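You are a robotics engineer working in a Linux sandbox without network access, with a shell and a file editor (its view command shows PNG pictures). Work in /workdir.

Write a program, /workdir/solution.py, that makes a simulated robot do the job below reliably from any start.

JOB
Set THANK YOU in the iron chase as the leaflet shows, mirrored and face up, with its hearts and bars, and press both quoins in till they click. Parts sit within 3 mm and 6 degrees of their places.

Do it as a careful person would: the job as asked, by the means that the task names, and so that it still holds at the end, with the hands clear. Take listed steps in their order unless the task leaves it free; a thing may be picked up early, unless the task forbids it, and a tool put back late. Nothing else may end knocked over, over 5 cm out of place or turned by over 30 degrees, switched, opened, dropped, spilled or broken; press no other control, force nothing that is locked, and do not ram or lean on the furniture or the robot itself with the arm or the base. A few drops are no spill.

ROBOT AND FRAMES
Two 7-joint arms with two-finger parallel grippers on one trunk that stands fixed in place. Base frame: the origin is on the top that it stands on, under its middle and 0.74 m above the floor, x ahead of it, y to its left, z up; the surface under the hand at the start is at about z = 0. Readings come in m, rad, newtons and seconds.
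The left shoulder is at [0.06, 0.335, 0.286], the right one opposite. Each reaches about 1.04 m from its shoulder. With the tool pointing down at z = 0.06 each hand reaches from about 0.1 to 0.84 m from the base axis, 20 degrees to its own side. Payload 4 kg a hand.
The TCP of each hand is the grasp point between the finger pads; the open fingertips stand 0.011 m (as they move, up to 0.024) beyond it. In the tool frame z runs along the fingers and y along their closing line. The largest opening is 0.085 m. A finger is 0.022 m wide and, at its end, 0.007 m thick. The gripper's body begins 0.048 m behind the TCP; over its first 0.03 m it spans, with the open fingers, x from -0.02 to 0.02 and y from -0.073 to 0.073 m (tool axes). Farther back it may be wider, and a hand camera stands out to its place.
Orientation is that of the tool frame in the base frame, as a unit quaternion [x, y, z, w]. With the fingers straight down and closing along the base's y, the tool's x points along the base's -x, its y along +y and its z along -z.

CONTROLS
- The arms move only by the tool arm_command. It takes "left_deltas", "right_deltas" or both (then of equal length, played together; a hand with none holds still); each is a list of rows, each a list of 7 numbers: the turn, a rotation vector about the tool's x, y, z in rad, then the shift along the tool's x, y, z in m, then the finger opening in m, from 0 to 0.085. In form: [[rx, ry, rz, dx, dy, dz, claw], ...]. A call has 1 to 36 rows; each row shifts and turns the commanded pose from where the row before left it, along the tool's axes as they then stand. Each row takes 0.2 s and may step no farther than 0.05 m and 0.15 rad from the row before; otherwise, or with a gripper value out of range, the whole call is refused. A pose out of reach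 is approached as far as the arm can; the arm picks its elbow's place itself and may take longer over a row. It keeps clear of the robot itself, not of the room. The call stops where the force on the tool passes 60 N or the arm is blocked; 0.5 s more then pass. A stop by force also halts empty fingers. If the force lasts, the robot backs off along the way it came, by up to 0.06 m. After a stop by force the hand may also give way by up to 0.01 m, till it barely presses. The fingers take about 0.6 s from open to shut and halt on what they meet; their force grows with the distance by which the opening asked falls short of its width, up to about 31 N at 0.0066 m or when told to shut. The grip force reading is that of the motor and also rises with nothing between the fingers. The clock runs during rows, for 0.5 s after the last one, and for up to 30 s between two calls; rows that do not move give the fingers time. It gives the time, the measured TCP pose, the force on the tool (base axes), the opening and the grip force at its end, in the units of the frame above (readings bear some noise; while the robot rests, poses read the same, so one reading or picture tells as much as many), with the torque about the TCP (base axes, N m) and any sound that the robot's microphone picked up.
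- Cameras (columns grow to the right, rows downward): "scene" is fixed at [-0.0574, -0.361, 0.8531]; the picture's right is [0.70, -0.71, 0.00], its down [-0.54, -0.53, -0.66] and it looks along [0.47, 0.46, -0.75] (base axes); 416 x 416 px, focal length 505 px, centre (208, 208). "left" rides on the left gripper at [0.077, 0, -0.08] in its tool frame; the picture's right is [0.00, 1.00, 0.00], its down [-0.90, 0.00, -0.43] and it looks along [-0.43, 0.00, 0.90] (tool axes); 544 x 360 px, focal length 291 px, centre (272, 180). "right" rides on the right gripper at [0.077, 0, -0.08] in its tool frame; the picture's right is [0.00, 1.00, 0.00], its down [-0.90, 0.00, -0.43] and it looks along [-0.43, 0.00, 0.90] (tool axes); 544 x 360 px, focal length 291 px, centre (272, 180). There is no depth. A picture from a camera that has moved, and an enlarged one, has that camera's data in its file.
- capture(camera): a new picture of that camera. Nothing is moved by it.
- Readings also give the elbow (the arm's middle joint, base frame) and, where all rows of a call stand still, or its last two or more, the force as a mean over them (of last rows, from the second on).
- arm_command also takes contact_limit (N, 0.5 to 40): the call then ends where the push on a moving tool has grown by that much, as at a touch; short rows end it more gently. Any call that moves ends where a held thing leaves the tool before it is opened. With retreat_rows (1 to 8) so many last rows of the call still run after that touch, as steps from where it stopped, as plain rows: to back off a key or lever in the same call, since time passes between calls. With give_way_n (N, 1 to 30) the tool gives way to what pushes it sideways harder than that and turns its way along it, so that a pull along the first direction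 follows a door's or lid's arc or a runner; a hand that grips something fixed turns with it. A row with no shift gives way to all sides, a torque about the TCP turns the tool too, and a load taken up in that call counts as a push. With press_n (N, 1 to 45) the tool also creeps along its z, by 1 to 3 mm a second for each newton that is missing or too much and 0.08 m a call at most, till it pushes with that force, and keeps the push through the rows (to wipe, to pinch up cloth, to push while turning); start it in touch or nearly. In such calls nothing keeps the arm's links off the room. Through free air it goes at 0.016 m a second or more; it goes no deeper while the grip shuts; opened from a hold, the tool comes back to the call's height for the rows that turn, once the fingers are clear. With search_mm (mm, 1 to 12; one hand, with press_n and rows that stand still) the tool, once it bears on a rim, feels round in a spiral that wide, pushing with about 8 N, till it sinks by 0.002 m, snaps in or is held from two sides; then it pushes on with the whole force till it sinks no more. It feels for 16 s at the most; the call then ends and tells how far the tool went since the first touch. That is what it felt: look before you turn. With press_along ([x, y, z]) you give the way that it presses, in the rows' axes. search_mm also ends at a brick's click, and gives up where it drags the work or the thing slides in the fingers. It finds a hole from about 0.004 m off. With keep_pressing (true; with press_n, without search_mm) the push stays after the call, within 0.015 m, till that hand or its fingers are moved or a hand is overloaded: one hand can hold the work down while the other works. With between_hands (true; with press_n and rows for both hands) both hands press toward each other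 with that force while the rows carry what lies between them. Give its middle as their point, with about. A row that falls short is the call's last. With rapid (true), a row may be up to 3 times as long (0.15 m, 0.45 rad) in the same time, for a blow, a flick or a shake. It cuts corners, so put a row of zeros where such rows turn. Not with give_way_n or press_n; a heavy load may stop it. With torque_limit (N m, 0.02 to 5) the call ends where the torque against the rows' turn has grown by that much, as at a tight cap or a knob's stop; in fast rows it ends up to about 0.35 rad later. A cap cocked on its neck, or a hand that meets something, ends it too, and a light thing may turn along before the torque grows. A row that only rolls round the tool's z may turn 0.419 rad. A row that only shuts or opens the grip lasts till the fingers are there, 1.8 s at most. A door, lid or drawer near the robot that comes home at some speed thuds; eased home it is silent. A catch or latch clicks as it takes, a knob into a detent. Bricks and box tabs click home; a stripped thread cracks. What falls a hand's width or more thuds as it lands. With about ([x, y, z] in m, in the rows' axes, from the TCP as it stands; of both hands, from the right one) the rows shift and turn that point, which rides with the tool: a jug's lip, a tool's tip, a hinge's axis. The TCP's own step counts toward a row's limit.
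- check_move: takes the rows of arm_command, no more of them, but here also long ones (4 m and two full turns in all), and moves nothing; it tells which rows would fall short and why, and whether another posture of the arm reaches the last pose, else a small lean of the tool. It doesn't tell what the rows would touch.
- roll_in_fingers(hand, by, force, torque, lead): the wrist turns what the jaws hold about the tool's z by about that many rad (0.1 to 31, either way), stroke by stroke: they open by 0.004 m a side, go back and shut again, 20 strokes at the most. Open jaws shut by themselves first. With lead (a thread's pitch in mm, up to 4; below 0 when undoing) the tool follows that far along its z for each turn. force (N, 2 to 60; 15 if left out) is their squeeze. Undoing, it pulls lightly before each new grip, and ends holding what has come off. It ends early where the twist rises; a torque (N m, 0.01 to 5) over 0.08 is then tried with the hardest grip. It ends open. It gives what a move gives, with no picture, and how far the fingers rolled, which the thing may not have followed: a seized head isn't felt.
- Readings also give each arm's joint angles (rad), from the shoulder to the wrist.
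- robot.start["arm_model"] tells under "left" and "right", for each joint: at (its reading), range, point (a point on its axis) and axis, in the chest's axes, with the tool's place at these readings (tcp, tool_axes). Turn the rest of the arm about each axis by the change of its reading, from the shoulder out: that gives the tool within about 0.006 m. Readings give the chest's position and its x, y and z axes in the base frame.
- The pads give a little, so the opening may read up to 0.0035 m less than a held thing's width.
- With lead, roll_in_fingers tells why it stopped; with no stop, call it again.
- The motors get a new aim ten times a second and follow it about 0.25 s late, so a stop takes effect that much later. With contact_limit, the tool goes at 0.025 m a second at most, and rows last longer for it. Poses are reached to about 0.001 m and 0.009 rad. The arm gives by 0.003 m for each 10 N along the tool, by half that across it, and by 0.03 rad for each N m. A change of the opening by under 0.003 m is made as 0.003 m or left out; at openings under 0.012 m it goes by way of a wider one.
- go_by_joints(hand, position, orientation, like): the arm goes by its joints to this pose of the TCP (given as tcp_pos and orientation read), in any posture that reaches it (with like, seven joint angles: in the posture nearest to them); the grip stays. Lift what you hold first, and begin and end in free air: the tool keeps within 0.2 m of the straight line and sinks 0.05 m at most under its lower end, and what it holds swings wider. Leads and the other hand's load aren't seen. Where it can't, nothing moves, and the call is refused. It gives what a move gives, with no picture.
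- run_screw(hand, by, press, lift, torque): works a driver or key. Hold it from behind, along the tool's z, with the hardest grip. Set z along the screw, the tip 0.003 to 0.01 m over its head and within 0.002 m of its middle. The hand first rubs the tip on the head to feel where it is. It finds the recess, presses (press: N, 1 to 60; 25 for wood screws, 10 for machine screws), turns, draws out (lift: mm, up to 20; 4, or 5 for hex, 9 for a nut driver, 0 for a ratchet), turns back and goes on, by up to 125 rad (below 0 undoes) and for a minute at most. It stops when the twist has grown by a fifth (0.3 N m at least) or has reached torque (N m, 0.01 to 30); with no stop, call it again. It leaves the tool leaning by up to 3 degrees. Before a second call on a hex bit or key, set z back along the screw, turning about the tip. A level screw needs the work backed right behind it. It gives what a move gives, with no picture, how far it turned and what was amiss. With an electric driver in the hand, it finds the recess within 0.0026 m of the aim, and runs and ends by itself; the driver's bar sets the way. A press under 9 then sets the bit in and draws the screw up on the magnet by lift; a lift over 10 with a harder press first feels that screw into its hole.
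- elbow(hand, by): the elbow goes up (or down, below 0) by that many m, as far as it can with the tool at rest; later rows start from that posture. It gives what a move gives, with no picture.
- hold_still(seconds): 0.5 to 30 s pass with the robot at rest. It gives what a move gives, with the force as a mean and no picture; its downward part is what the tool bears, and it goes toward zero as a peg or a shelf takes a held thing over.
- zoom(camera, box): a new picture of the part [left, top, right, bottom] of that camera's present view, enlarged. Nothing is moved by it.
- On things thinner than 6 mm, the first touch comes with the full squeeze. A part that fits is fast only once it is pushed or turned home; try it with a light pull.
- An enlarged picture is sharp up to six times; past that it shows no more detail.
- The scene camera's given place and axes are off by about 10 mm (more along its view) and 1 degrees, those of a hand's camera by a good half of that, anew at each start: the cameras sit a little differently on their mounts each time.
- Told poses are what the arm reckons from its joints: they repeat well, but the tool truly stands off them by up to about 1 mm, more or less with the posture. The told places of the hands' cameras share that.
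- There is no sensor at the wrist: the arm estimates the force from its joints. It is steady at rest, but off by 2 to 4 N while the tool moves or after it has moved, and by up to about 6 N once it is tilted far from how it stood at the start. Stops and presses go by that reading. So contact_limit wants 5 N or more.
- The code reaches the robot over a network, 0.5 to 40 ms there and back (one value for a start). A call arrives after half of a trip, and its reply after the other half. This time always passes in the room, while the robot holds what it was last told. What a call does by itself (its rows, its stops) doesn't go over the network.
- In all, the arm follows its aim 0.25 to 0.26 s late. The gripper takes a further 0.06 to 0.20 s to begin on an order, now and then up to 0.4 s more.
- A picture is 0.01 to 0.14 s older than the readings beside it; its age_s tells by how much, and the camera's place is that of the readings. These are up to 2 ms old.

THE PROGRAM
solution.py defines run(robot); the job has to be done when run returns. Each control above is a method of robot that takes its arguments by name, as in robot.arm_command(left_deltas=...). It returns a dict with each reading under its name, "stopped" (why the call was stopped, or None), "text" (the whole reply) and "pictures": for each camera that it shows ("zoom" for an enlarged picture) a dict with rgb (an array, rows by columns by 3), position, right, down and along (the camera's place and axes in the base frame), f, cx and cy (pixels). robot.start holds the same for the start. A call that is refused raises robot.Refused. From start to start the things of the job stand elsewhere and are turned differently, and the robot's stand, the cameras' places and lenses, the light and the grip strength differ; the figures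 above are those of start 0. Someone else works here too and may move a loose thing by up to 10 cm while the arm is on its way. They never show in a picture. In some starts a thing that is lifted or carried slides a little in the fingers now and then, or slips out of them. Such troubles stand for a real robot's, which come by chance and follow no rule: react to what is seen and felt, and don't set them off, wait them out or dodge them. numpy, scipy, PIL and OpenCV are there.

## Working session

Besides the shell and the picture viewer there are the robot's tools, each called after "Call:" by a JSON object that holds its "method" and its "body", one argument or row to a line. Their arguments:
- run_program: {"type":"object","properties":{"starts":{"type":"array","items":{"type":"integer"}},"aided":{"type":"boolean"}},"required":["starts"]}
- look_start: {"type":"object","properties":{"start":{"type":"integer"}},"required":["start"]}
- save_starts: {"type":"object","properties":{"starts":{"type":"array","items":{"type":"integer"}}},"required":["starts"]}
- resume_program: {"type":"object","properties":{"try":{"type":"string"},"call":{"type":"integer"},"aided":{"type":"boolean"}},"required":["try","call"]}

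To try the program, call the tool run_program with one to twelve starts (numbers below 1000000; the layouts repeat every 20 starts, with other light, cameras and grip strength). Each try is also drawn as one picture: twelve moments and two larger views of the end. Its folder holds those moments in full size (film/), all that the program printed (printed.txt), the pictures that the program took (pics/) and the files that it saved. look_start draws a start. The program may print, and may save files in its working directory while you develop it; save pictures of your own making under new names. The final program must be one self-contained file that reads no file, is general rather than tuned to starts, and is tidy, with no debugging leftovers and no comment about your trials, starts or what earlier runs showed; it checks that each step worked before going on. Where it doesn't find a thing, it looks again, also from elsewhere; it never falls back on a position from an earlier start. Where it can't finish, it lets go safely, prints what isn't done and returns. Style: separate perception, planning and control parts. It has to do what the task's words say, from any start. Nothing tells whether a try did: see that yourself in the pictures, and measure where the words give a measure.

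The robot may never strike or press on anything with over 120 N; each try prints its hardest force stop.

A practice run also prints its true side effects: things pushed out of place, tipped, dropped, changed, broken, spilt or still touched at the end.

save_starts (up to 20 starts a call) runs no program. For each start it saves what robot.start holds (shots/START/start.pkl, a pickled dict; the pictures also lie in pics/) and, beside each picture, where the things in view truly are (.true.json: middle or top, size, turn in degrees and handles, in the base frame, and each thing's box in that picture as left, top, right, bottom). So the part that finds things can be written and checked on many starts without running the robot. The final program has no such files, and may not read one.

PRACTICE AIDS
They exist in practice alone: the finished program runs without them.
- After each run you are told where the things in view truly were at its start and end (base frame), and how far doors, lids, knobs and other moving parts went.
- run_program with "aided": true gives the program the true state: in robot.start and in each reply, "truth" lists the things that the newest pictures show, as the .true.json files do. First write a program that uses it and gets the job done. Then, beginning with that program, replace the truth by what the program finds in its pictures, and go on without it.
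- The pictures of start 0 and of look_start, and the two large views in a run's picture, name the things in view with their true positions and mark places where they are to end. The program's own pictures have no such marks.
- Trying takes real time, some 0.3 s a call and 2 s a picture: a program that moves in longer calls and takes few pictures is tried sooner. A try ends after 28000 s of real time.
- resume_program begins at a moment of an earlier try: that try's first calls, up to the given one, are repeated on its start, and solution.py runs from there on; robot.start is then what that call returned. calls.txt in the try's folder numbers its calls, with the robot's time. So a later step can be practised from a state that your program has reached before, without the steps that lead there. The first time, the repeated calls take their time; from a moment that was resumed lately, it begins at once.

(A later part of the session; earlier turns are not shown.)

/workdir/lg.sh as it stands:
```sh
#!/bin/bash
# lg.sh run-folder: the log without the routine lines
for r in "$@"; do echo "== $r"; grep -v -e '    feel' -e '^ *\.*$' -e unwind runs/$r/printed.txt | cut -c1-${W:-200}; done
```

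```bash
cd /workdir && W=230 ./lg.sh 025_start11 | tail -n +4 | head -40; W=230 ./lg.sh 025_start10 | grep -v -e '  push' -e '  chase' -e '  held' | tail -n +4 | cut -c1-190 | sed 's/ q \[.*//' | head -120
```

```text
[115 100s] stock 18 A 0.85; E 0.92; H 0.93; K 0.81; N 0.94; O 0.94; R 0.89; S 0.84; T 0.86; U 0.82; Y 0.83; brass quoin 0.97; heart 0.89; heart 0.85; long bar 0.93; long bar 0.95; side bar 0.96; steel quoin 0.96
[116 100s]   plan left final c1.1 lean 0 q [-0.8  0.2  0.8  2.1 -0.3  1.3  2.9]
[121 109s]   locate K 0.90 [446.  94.  16.] err [-1.   0.7 -0.3] 0.5 tilt 0
[122 109s]   plan left final c1.1 lean 0 q [ 1.2  0.9  1.1  1.8 -0.9  1.  -0.3]
[127 118s]     took K -0.2
[130 124s] STOP stopped in row 16 (left hand): the held thing left the tool; the commanded pose is now the
fill K: stopped in row 16 (left hand): the held thing left the tool; the commanded pose is now the measured one
[135 129s]   guess_fallen [('K 1.00 [470.  80.  13.]', 90, 'err [-11.8   0.4  -2.3] -168.0 tilt 90'), ('K 1.00 [246. -66.  11.]', 0, 'TRULY U err [13.   9.2 -0.3] -13.0 tilt 0'), ('K 1.00 [251. -64.  13.]', 90, 'NOTHING THERE')]
[147 147s]   see_fallen [('K 0.71 [478.  83.  14.]', 91, 'err [-3.6  0.8 -0.6] 161.9 tilt 90')]
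[147 147s] searched K K 0.71 [478.  83.  14.]
[148 147s]   plan left STAGE [540.  210.    9.8] c15.1 lean 10 q [ 0.4  0.5 -0.4  2.   0.7  0.6  1.8]
[153 153s]   locate K 0.81 [478.  83.  15.] err [-3.5  0.6  0.4] 161.9 tilt 90
[154 153s]   plan left STAGE [540.  210.    9.8] c15.1 lean 10 q [ 0.3  0.6 -0.4  1.8  0.6  0.7  1.9]
[158 160s]     took K 0.1
[161 163s]   held 0.50 moved [ 0.  -0.8 -0. ] 0.0 err [-1.8 -3.3 -0.4] 40.4 tilt 90
[168 172s]   plan left STAGE [540.  210.    9.8] c14.8 lean 20 q [ 0.2  0.7 -0.2  1.8  0.5  0.7  1.5]
[173 176s]   locate K 1.08 [540. 212.  10.] err [-1.   1.2 -0.1] 100.0 tilt 90
[174 176s]   plan left STAGE [540.  210.    9.8] c14.8 lean 20 q [ 0.4  0.7 -0.1  1.8  0.7  0.7  1.3]
[178 183s]     took K -0.1
[181 186s]   held 0.50 moved [-0.  -1.4  0. ] 0.0 err [ 0.7 -1.5  0.2] -97.5 tilt 91
[187 193s]   plan left STAGE [540.  210.    9.8] c14.8 lean 20 q [ 0.4  0.7 -0.1  1.8  0.7  0.7  1.3]
[192 198s]   locate K 1.12 [538. 212.  10.] err [-0.8  1.   0.2] 45.0 tilt 90
[193 198s]   plan left STAGE [540.  210.    9.8] c14.8 lean 20 q [ 0.4  0.7 -0.1  1.8  0.7  0.7  1.3]
[197 205s]     took K -0.1
[200 207s]   held 0.50 moved [ 0.  -1.3 -0. ] 0.0 err [ 0.1 -0.9 -0.2] -101.8 tilt 91
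[206 215s]   plan left STAGE [540.  210.    9.8] c14.8 lean 20 q [ 0.4  0.7 -0.1  1.8  0.7  0.7  1.3]
[211 219s]   locate K 1.11 [540. 212.  10.] err [-0.6  1.3 -0.2] 45.0 tilt 90
[212 219s]   plan left STAGE [540.  210.    9.8] c14.8 lean 20 q [ 0.4  0.7 -0.2  1.8  0.7  0.7  1.3]
[216 226s]     took K -0.1
[219 228s]   held 0.50 moved [-0.  -1.5  0. ] 0.0 err [ 1.1 -1.   0.3] -168.9 tilt 91
[225 236s]   plan left STAGE [540.  210.    9.8] c14.8 lean 20 q [ 0.4  0.7 -0.2  1.8  0.7  0.7  1.3]
[230 240s]   locate K 1.12 [538. 213.  10.] err [-0.8  0.8  0.1] 45.0 tilt 90
[231 240s]   plan left STAGE [540.  210.    9.8] c14.8 lean 20 q [ 0.4  0.7 -0.2  1.8  0.7  0.7  1.3]
[235 247s]     took K -0.1
[238 250s]   held 0.50 moved [-0.  -1.8  0. ] 0.0 err [ 0.5 -0.9  0.2] -24.3 tilt 91
[244 257s]   plan left STAGE [540.  210.    9.8] c14.8 lean 20 q [ 0.3  0.7 -0.2  1.8  0.7  0.7  1.3]
[249 262s]   locate K 1.10 [540. 212.   9.] err [-0.6  1.  -0.5] 45.0 tilt 90
[250 262s]   plan left STAGE [540.  210.    9.8] c14.8 lean 20 q [ 0.3  0.7 -0.2  1.8  0.7  0.7  1.3]
[254 268s]     took K -0.1
[257 271s]   held 0.50 moved [-0.  -1.6  0. ] 0.0 err [ 1.  -0.4 -0. ] 95.2 tilt 90
[117 110s] stock 18 A 0.82; E 0.91; H 0.85; K 0.88; N 0.86; O 0.83; R 0.86; S 0.82; T 0.83; U 0.90; Y 0.85; brass quoin 0.97; heart 0.90; heart 0.81; long bar 0.93; long bar 0.96; side bar 0
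[118 110s]   plan left final c0.1 lean 0
[123 118s]   locate K 0.86 [540. 235.  11.] err [-0.1  2.5 -0.3] -0.0 tilt 0
[124 118s]   plan left final c0.1 lean 0
[128 125s]     took K -0.2
[152 160s]   plan right final c1.7 lean 0
[157 167s]   locate N 0.28 [200. 180.  11.] NOTHING THERE
fill N: it is not where it was
[164 178s] searched N N 0.85 [165. 240.  13.]
[166 185s]   plan right final c2.1 lean 0
[170 191s]   locate N 0.98 [164. 240.  11.] err [-1.2  2.  -0.3] 0.3 tilt 0
[171 191s]   plan right final c1.4 lean 0
[175 199s]     took N -0.2
[179 205s] DROP N [227. 140.  43.] 0.3
fill N: dropped
[185 216s]   guess_fallen [('N 1.00 [242. 108.  11.]', 0, 'err [ 1.8  2.1 -6.3] 4.0 tilt 172'), ('N 1.00 [242. 108.  11.]', 90, 'err [ 1.1  1.2 -7.4] -46.0 tilt 172'), ('N 1.00 [242. 109.  1
[197 232s]   see_fallen [('N 0.95 [240. 108.  20.]', 97, 'err [0.4 3.2 1.8] -0.3 tilt 172')]
[197 232s] searched N N 0.95 [240. 108.  20.]
[198 232s]   plan left STAGE [ 210.  -180.    10.6] c15.0 lean 31
[203 238s]   locate N 0.91 [239. 109.  20.] err [0.2 3.4 1.7] -0.7 tilt 172
[204 238s]   plan left STAGE [ 210.  -180.    10.6] c15.0 lean 31
[208 245s]     took N -2.1
[219 264s]   plan right STAGE [360.   90.   10.6] c9.1 lean 40
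[224 270s]   locate N 1.13 [ 211. -178.   13.] err [0.2 3.8 0.6] -90.0 tilt 180
[225 270s]   plan right STAGE [360.   90.   10.6] c8.4 lean 40
[229 277s]     took N 0.1
[239 291s]   plan right final c0.2 lean 0
[244 300s]   locate N 0.07 [355.  87.  16.] err [-6.4 -1.1  0.7] 0.2 tilt 90
fill N: it is not where it was
[249 304s]   guess_fallen [('N 1.00 [358.  91.  11.]', 0, 'err [-2.7  2.9 -4.3] 0.0 tilt 90'), ('N 1.00 [358.  91.  11.]', 90, 'err [-3.5  3.7 -5.5] 45.0 tilt 90'), ('N 1.00 [360.  91.  11.]
[262 323s]   see_fallen [('N 1.04 [359.  91.  15.]', 90, 'err [-1.   2.5 -0.8] 64.2 tilt 90')]
[262 323s] searched N N 1.04 [359.  91.  15.]
[263 323s]   plan right STAGE [150.  120.   10.6] c6.4 lean 40
[268 333s]   locate N 1.13 [360.  91.  17.] err [-0.5  2.2  0.6] 64.3 tilt 90
[269 333s]   plan right STAGE [150.  120.   10.6] c6.3 lean 40
[273 340s]     took N 0.1
[282 354s]   plan right final c1.4 lean 0
[287 364s]   locate N 0.98 [148. 121.  11.] err [-1.6  1.3 -0.3] -0.0 tilt 0
[288 364s]   plan right final c1.2 lean 0
[292 371s]     took N 0.1
[316 402s]   plan right final c0.6 lean 0
[321 409s]   locate A 0.95 [263.  84.  16.] err [-1.4  1.9 -0.3] -0.1 tilt 0
[322 409s]   plan right final c0.5 lean 0
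[326 416s]     took A 0.1
[349 446s]   plan right final c0.7 lean 0
[354 452s]   locate H 0.84 [281. 168.  16.] err [-0.8  2.1 -0.3] -0.3 tilt 0
[355 452s]   plan right final c0.6 lean 0
[359 459s]     took H -0.2
[383 490s]   plan right final c0.5 lean 0
[388 497s]   locate T 0.97 [238. -57.  11.] err [-0.3  1.9 -0.3] 0.4 tilt 0
[389 497s]   plan right final c0.4 lean 0
[393 504s]     took T 0.1
[397 511s] DROP T [ 312. -111.   34.] 0.55
fill T: dropped
[403 516s]   guess_fallen [('T 1.00 [ 314. -128.   11.]', 0, 'err [-2.1 -1.5 -5.3] -52.5 tilt 90'), ('T 1.00 [ 315. -125.   11.]', 0, 'err [-1.2  1.5 -5.3] -52.5 tilt 90'), ('T 1.00 [ 314. -
[415 532s]   see_fallen [('T 0.88 [ 314. -124.   17.]', 90, 'err [-0.6  1.7 -0.2] -157.2 tilt 90')]
[415 532s] searched T T 0.88 [ 314. -124.   17.]
[418 542s]   plan left STAGE [ 210.  -180.    10.6] c6.7 lean 40
[423 548s]   locate T 0.88 [ 314. -124.   18.] err [-1.1  1.7  0.8] -157.7 tilt 90
[424 548s]   plan left STAGE [ 210.  -180.    10.6] c6.0 lean 40
[428 556s]     took T 0.1
[437 570s]   plan left final c1.0 lean 0
[442 575s]   locate T 0.95 [ 210. -179.   11.] err [-0.   2.3 -0.3] 0.3 tilt 0
[443 575s]   plan left final c1.0 lean 0
[447 582s]     took T 0.1
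[472 617s]   plan right final c1.1 lean 0
[477 623s]   locate long bar 0.97 [ 383. -389.   12.] err [ 0.7  2.  -0.6] -0.2 tilt 0
[478 623s]   plan right final c0.4 lean 0
[482 630s]     took long bar 0.0
[486 636s] DROP long bar [ 365. -164.   20.] 0.85
fill long bar: dropped
[492 644s]   guess_fallen [('long bar 1.00 [ 344. -174.    7.]', 0, 'err [  0.2   0.  -14.6] -1.0 tilt 87'), ('long bar 1.00 [ 347. -178.    7.]', 0, 'err [  2.7  -3.5 -14.6] -1.0 tilt 87'),
[504 660s]   see_fallen [('long bar 0.93 [ 344. -173.   22.]', 87, 'err [-0.   1.4 -0.2] 0.1 tilt 87')]
[504 660s] searched long bar long bar 0.93 [ 344. -173.   22.]
[505 660s]   plan right STAGE [540.  360.   50.6] c5.4 lean 40
[510 668s]   locate long bar 1.03 [ 344. -174.   22.] err [0.2 0.4 0.3] 0.2 tilt 87
[511 668s]   plan right STAGE [540.  360.   50.6] c5.3 lean 40
[515 675s]     took long bar 0.3
[524 690s]   plan right final c0.1 lean 0
[529 698s]   locate long bar 0.97 [ 528. -431.    7.] err [ 1.5  2.2 -0.6] 0.2 tilt 0
[530 698s]   plan right final c0.1 lean 0
[535 706s]     took long bar 0.0
[567 755s]   plan left final c1.5 lean 0
[572 761s]   locate heart 0.87 [ 202. -103.   11.] err [-0.3  2.3 -0.3] 0.2 tilt 0
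[573 761s]   plan left final c0.9 lean 0
[577 768s]     took heart 0.1
[600 796s]   plan left final c1.7 lean 0
[605 801s]   locate U 0.95 [ 134. -155.   11.] err [ 0.5  2.4 -0.3] 0.2 tilt 0
[606 801s]   plan left final c1.7 lean 0
[610 808s]     took U -0.2
[635 853s]   plan right final c1.2 lean 0
[640 860s]   locate O 0.90 [329. 257.  16.] err [-1.3  2.1 -0.3] -0.2 tilt 0
[641 860s]   plan right final c0.5 lean 0
[645 867s]     took O 0.1
[649 874s] DROP O [ 337. -114.   19.] 1
fill O: dropped
[655 878s] searched O O 0.96 [ 336. -114.   19.]
[671 899s]   plan right final c0.4 lean 0
[676 905s]   locate Y 0.98 [455. -10.  11.] err [-0.6  2.2 -0.3] 0.4 tilt 0
[677 905s]   plan right final c0.6 lean 0
[681 912s]     took Y 0.1
[685 918s] DROP Y [428. -39.  44.] 0.23
fill Y: dropped
[691 923s]   guess_fallen [('Y 1.00 [437.   5.  11.]', 0, 'err [-0.9  3.1  0.7] 112.0 tilt 90'), ('Y 1.00 [437.   6.  11.]', 90, 'err [-2.   5.2 -0.2] 172.0 tilt 90'), ('Y 1.00 [437.   6.  1
[704 941s]   see_fallen [('Y 1.05 [437.   6.  10.]', 89, 'err [-0.1  2.7 -0.6] 113.5 tilt 90')]
[704 941s] searched Y Y 1.05 [437.   6.  10.]
[705 941s]   plan right STAGE [510.  150.   10.8] c15.0 lean 0
[710 957s]   locate Y 1.12 [437.   6.  11.] err [-0.2  2.8  0.2] 114.0 tilt 90
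[711 957s]   plan right STAGE [510.  150.   10.8] c14.8 lean 0
[715 964s]     took Y -0.2
[724 975s]   plan right STAGE [510.  150.   10.8] c14.7 lean 10
[729 980s]   locate Y 1.10 [510. 150.  11.] err [-0.2  2.9  0.5] -90.0 tilt 90
[730 980s]   plan right STAGE [510.  150.   10.8] c14.7 lean 10
[734 988s]     took Y -0.2
[744 999s]   plan right STAGE [510.  150.   10.8] c14.7 lean 10
[749 1004s]   locate Y 1.04 [510. 150.  10.] err [-1.   1.8 -1.4] -90.0 tilt 90
[750 1004s]   plan right STAGE [510.  150.   10.8] c14.7 lean 10
[754 1012s]     took Y 0.1
[763 1022s]   plan right STAGE [510.  150.   10.8] c14.7 lean 10
[768 1027s]   locate Y 1.12 [510. 150.  11.] err [-1.1  2.2 -0.2] -90.0 tilt 90
```

```bash
cd /workdir; ls; cat build.sh; wc -l src/*; cat src/a_head.py src/b_model.py
```

```text
base.py
build.sh
cal_left.npy
cal_right.npy
cl.py
ctl.py
data.py
dev.py
dims.py
e30.py
e31.py
ed.py
ex1.py
ex2.py
ex3.py
ex4.py
ex5.py
ex6.py
ex7.py
ex8.py
fitcal.py
glyphs.py
grid.py
ld.py
leaf.py
lg.sh
lib.py
lib_old.py
mont.py
p1.py
p2.py
pics
pr.py
q1.py
refine.py
runs
s1.py
s10.py
s11.py
s12.py
s13.py
s14.py
s15.py
s16.py
s17.py
s18.py
s19.py
s2.py
s20.py
s21.py
s22.py
s3.py
s4.py
s5.py
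s6.py
s7.py
s8.py
s9.py
shots
solution.py
src
src_old
src_v1
src_v2
start0
t1.py
t2.py
t3.py
truth.py
v
#!/bin/bash
# build.sh: development build; build.sh final: the program alone
cd /workdir; cat src/*.py > lib.py
if [ "$1" = final ]; then cp lib.py solution.py; else cat lib.py dev.py > solution.py; fi
python3 -c "import solution"
  156 src/a_head.py
  160 src/b_model.py
  301 src/c_vision.py
  339 src/d_find.py
  431 src/e_plan.py
  126 src/f_control.py
  450 src/g_job.py
 1963 total
"""Sets THANK YOU, mirrored, in the iron chase and locks it with both quoins.

The parts of this file: geometry, what is known of the things, perception, planning, control, the job.
"""
from collections import Counter
from dataclasses import dataclass, replace
from functools import cached_property, lru_cache
from itertools import cycle, islice, product

import cv2
import numpy as np
from scipy import ndimage
from scipy.optimize import least_squares
from scipy.spatial import ConvexHull
from scipy.spatial.transform import Rotation

# ================================================================ geometry

MM = 0.001
AXES = np.eye(3)
UP = AXES[2]
CORNERS = np.array(list(product((-0.5, 0.5), repeat=3)))
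CUBE_TURNS = Rotation.create_group("O").as_matrix().round()         # the 24 ways in which a box can lie


def wrap(angle, period=2 * np.pi):
    return (angle + period / 2) % period - period / 2


def turn(rotvec):
    return Rotation.from_rotvec(rotvec).as_matrix()


def rotvec_of(matrix):
    return Rotation.from_matrix(matrix).as_rotvec()


def spin(yaw):
    c, s = np.cos(yaw), np.sin(yaw)
    return np.array([[c, -s, 0.0], [s, c, 0.0], [0.0, 0.0, 1.0]])


def length(vectors):
    return np.linalg.norm(vectors, axis=-1)


def unit(vectors):
    return vectors / np.maximum(length(vectors), 1e-12)[..., None]


@dataclass(frozen=True, eq=False)
class Pose:
    """A place and a set of axes (the columns of R)."""
    p: np.ndarray
    R: np.ndarray

    def out(self, local):
        return np.asarray(local) @ self.R.T + self.p

    def into(self, points):
        return (np.asarray(points) - self.p) @ self.R

    def __matmul__(self, other):
        return Pose(self.out(other.p), self.R @ other.R)

    def inverse(self):
        return Pose(-self.p @ self.R, self.R.T)

    def shifted(self, by):
        return Pose(self.p + by, self.R)

    def turned(self, by):
        return Pose(self.p, self.R @ by)

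    def at_height(self, z):
        return Pose(np.array([self.p[0], self.p[1], z]), self.R)

    def apart(self, other):
        """The distance between the two, seen from above."""
        return length(self.p[:2] - other.p[:2])

    def angle_to(self, other):
        return length(rotvec_of(self.R.T @ other.R))

    @property
    def yaw(self):
        return float(np.arctan2(self.R[1, 0], self.R[0, 0]))

    @property
    def tilt(self):
        return float(np.arccos(np.clip(self.R[2, 2], -1, 1)))


def level(x, y, z, yaw=0.0):
    return Pose(np.array([x, y, z], float), spin(yaw))


@dataclass(frozen=True, eq=False)
class Box:
    pose: Pose
    size: np.ndarray

    @property
    def corners(self):
        return self.pose.out(CORNERS * self.size)

    def grown(self, margin):
        return Box(self.pose, self.size + 2 * margin)

    def distance(self, points):
        """How far the points lie outside it; below zero inside."""
        beyond = np.abs(self.pose.into(points)) - self.size / 2
        return length(np.maximum(beyond, 0)) + np.minimum(beyond.max(-1), 0)

    def hides(self, eye, points):
        """Whether it stands between the eye and each point."""
        origin = self.pose.into(eye)
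        rays = self.pose.into(points) - origin + 1e-9
        ends = np.array([(side * self.size / 2 - origin) / rays for side in (-1, 1)])
        enter, leave = ends.min(0).max(-1), ends.max(0).min(-1)
        return (enter < leave) & (leave > 0) & (enter < 1)


@dataclass(frozen=True, eq=False)
class Solid:
    """Many boxes as one thing: their middles, axes and half sizes."""
    p: np.ndarray
    R: np.ndarray
    half: np.ndarray

    @classmethod
    def of(cls, boxes):
        return cls(*(np.array(column) for column in zip(*((b.pose.p, b.pose.R, b.size / 2) for b in boxes))))

    def at(self, pose):
        return Solid(pose.out(self.p), pose.R @ self.R, self.half)

    def gap(self, other, enough=0.02):
        """How far the two are apart at the least (separating axes); zero or less where they meet."""
        offsets = other.p - self.p[:, None]
        beyond = np.abs(np.einsum("ijk,jkl->ijl", offsets, other.R)) - other.half
        i, j = np.nonzero(beyond.max(-1) - length(self.half)[:, None] < enough)
        mine, theirs = self.R[i].transpose(0, 2, 1), other.R[j].transpose(0, 2, 1)
        ways = np.hstack([mine, theirs, unit(np.cross(mine[:, :, None], theirs[:, None])).reshape(-1, 9, 3)])
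        apart = (np.abs(ways @ offsets[i, j, :, None]) - np.abs(ways @ self.R[i]) @ self.half[i, :, None]
                 - np.abs(ways @ other.R[j]) @ other.half[j, :, None])
        return float(apart.max(1).min(initial=enough))


def box_between(low, high, frame=level(0, 0, 0)):
    low, high = np.array(low, float), np.array(high, float)
    return Box(frame @ level(*(low + high) / 2), np.abs(high - low))


def rectangle(long, wide):
    return np.array([[1, 1], [-1, 1], [-1, -1], [1, -1]]) * [long / 2, wide / 2]


# ================================================================ what is known of the things
#
# The chase and all parts have the axes of the finished forme as the robot faces it: x to the right, y away, z up.

FLOOR, TRAY_FLOOR, TRAY_RIM = 8 * MM, 5 * MM, 10 * MM      # above the table; FLOOR is the chase's bed
CHASE_INSIDE, CHASE_PLATE = np.array([138.5, 99.9]) * MM, np.array([216, 149]) * MM
WALL, WALL_HEIGHT = 15 * MM, 12 * MM
RELIEF = 2.3 * MM                                          # of a letter above its block
TOLERANCE, ANGLE_TOLERANCE = 3 * MM, np.radians(6)         # by which a part may miss its place
LEAFLET, LEAFLET_SLOPE = np.array([0.42, 0.297]), np.radians(62)


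@dataclass(frozen=True, eq=False)
class Kind:
    name: str
    size: np.ndarray
    material: str
    face: tuple = ()            # outlines of a block's raised letter
    symmetric: bool = True      # the same after half a turn
    slotted: bool = False       # a quoin: a slot in its top, and flanks that taper toward its foot

    @property
    def corners(self):
        corners = CORNERS * self.size
        if not self.slotted:
            return corners
        foot, taper = corners[::2], 1 - 0.34 * AXES[np.argmin(self.size[:2])]
        return np.vstack([corners[1::2], foot * [1, 1, 0.1], foot * taper])


def type_block(name, width, face, symmetric=False):
    """The face is given as corners in tenths of a millimetre, with a slash before a hole."""
    outlines = [np.array([xy.split(",") for xy in outline.split()], float) * MM / 10 for outline in face.split("/")]
    return Kind(name, np.array([width, 25.4, 21.1]) * MM, "type", tuple(outlines), symmetric)


BLOCKS = {kind.name: kind for kind in (
    type_block("heart", 18.5, "0,-69 15,-50 65,-1 77,21 77,44 67,63 47,75 20,73 0,50 -20,73 -47,75 -67,63 -77,44 "
                              "-77,21 -65,-1 -15,-50"),
    type_block("A", 21.9, "-55,-110 -37,-55 37,-55 55,-110 95,-110 23,110 -23,110 -95,-110 / -25,-18 0,68 25,-18"),
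    type_block("E", 17.1, "70,110 -64,110 -64,75 34,75 34,20 -56,20 -56,-16 34,-16 34,-75 -70,-75 -70,-110 70,-110"),
    type_block("H", 20.5, "87,110 45,110 45,23 -45,23 -45,110 -87,110 -87,-110 -45,-110 -45,-16 45,-16 45,-110 "
                          "87,-110"),
    type_block("K", 19.6, "-39,-110 24,-7 45,-28 45,-110 83,-110 83,110 45,110 45,17 -34,110 -76,110 -1,18 -83,-110"),
    type_block("N", 21.1, "-38,-110 50,52 50,-110 90,-110 90,110 38,110 -50,-52 -50,110 -90,110 -90,-110", True),
    type_block("O", 22.5, "96,21 87,58 68,85 41,104 0,110 -41,104 -68,85 -87,58 -96,21 -96,-21 -87,-58 -68,-85 "
                          "-41,-104 0,-110 41,-104 68,-85 87,-58 96,-21 / 56,-17 49,-45 31,-69 0,-78 -31,-69 -49,-45 "
                          "-56,-17 -56,17 -49,45 -31,69 0,78 31,69 49,45 56,17", True),
    type_block("R", 19.2, "-39,-110 3,-26 43,-26 43,-110 80,-110 80,110 -25,110 -49,100 -63,84 -72,55 -69,24 -60,1 "
                          "-35,-20 -80,-110 / -34,31 -35,51 -27,69 -8,75 43,75 43,11 -10,11 -25,17"),
    type_block("S", 17.5, "43,-102 62,-84 73,-52 40,-46 30,-67 0,-78 -24,-74 -37,-61 -38,-40 -26,-24 35,-5 51,7 63,26 "
                          "64,59 58,83 40,101 -6,110 -40,103 -56,92 -67,57 -36,51 -21,75 9,78 29,67 31,43 14,29 "
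                          "-33,14 -59,-1 -72,-28 -72,-58 -63,-85 -47,-101 -22,-110 15,-110", True),
    type_block("T", 18.0, "18,-110 18,75 73,75 73,110 -73,110 -73,75 -18,75 -18,-110"),
    type_block("U", 20.1, "0,-112 36,-105 65,-88 85,-48 85,110 44,110 44,-40 30,-69 0,-78 -30,-69 -44,-40 -44,110 "
                          "-85,110 -85,-48 -65,-88 -36,-105"),
    type_block("Y", 21.5, "21,-19 92,110 48,110 0,19 -48,110 -92,110 -21,-19 -21,-110 21,-110"))}
LONG_BAR = Kind("long bar", np.array([101.2, 12, 14.8]) * MM, "wood")
SIDE_BAR = Kind("side bar", np.array([11.9, 74.8, 14.8]) * MM, "steel")
BRASS_QUOIN = Kind("brass quoin", np.array([55.6, 22.8, 20]) * MM, "brass", slotted=True)
STEEL_QUOIN = Kind("steel quoin", np.array([22.8, 39.8, 20]) * MM, "steel", slotted=True)
FURNITURE = (LONG_BAR, SIDE_BAR, BRASS_QUOIN, STEEL_QUOIN)


@dataclass(frozen=True, eq=False)
class Part:
    """A part, the pose of its body's middle, and how surely it was seen there (0 to 1)."""
    kind: Kind
    pose: Pose
    sure: float = 1.0

    @property
    def box(self):
        relief = RELIEF if self.kind.face else 0.0
        return Box(self.pose @ level(0, 0, relief / 2), self.kind.size + UP * relief)

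    @property
    def foot(self):
        return self.box.corners[:, 2].min()

    @property
    def upright(self):
        return self.pose.tilt < 0.06

    def at(self, pose):
        return replace(self, pose=pose)

    def levelled(self):
        """Truly upright, if it is nearly so."""
        return self.at(level(*self.pose.p, self.pose.yaw)) if self.upright else self

    def resting_at(self, height):
        return self.at(self.pose.shifted(UP * (height - self.foot)))


@dataclass(frozen=True, eq=False)
class Slot:
    """Where a part belongs in the chase."""
    kind: Kind
    pose: Pose


def lay_out_forme():
    """The slots in the order of the leaflet's steps, packed into the far left corner."""
    slots = []
    left, far = CHASE_INSIDE * [-0.5, 0.5]

    def put(kind, x, y):
        slots.append(Slot(kind, level(x + kind.size[0] / 2, y - kind.size[1] / 2, kind.size[2] / 2)))

    y = far
    for row in (("K", "N", "A", "H", "T"), ("heart", "U", "O", "Y", "heart")):
        for kind, x in zip(map(BLOCKS.get, row), np.cumsum([left] + [BLOCKS[name].size[0] for name in row])):
            put(kind, x, y)
        y -= BLOCKS["K"].size[1]
        put(LONG_BAR, left, y)
        y -= LONG_BAR.size[1]
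    x = left + LONG_BAR.size[0]
    put(SIDE_BAR, x, far)
    x += SIDE_BAR.size[0]
    put(BRASS_QUOIN, left + 51.4 * MM - BRASS_QUOIN.size[0] / 2, (y - far + BRASS_QUOIN.size[1]) / 2)
    put(STEEL_QUOIN, (x - left - STEEL_QUOIN.size[0]) / 2, far - 38 * MM + STEEL_QUOIN.size[1] / 2)
    return slots


FORME = lay_out_forme()

# The hand, in the tool's axes.
OPEN = 0.085
PAD, TIP, FINGER = 22 * MM, 6.4 * MM, 12.2 * MM     # a finger's width; its thickness at the tip and farther up
TIP_LENGTH = 6.5 * MM
WRIST = 0.31                                        # from the TCP back to the wrist's bend
LENS_TILT = np.arcsin(0.43)
LENS = Pose(np.array([0.077, 0.0, -0.08]), turn([0, -LENS_TILT, 0]) @ spin(np.pi / 2))


def tip_reach(opening):
    """How far the fingertips stand beyond the TCP."""
    return float(np.interp(opening, [0.025, 0.04, 0.06, 0.085], [0.024, 0.0225, 0.019, 0.011]))


def finger_boxes(opening):
    tip, inner = tip_reach(opening), opening / 2
    return [box_between((-PAD / 2, side * inner, tip - back), (PAD / 2, side * (inner + thick), tip - front))
            for side in (-1, 1) for thick, front, back in ((TIP, 0, TIP_LENGTH), (FINGER, TIP_LENGTH, 0.04))]


def linkage_boxes(opening):
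    inner, wide = opening / 2, 0.052 + opening / 4
    return [box for side in (-1, 1) for box in (
        box_between((-0.014, side * inner, -0.04), (0.014, side * (inner + 0.03), tip_reach(opening) - 0.04)),
        box_between((-0.02, side * inner, -0.08), (0.02, side * wide, -0.04)))]


HAND_BODY = [box_between((-0.03, -0.04, -0.08), (0.03, 0.04, -0.05)),
             box_between((-0.043, -0.043, -WRIST), (0.043, 0.043, -0.08)),
             box_between((0.043, -0.025, -0.11), (0.097, 0.025, -0.075)),
             box_between((0.043, -0.048, -0.185), (0.09, 0.048, -0.145))]
```

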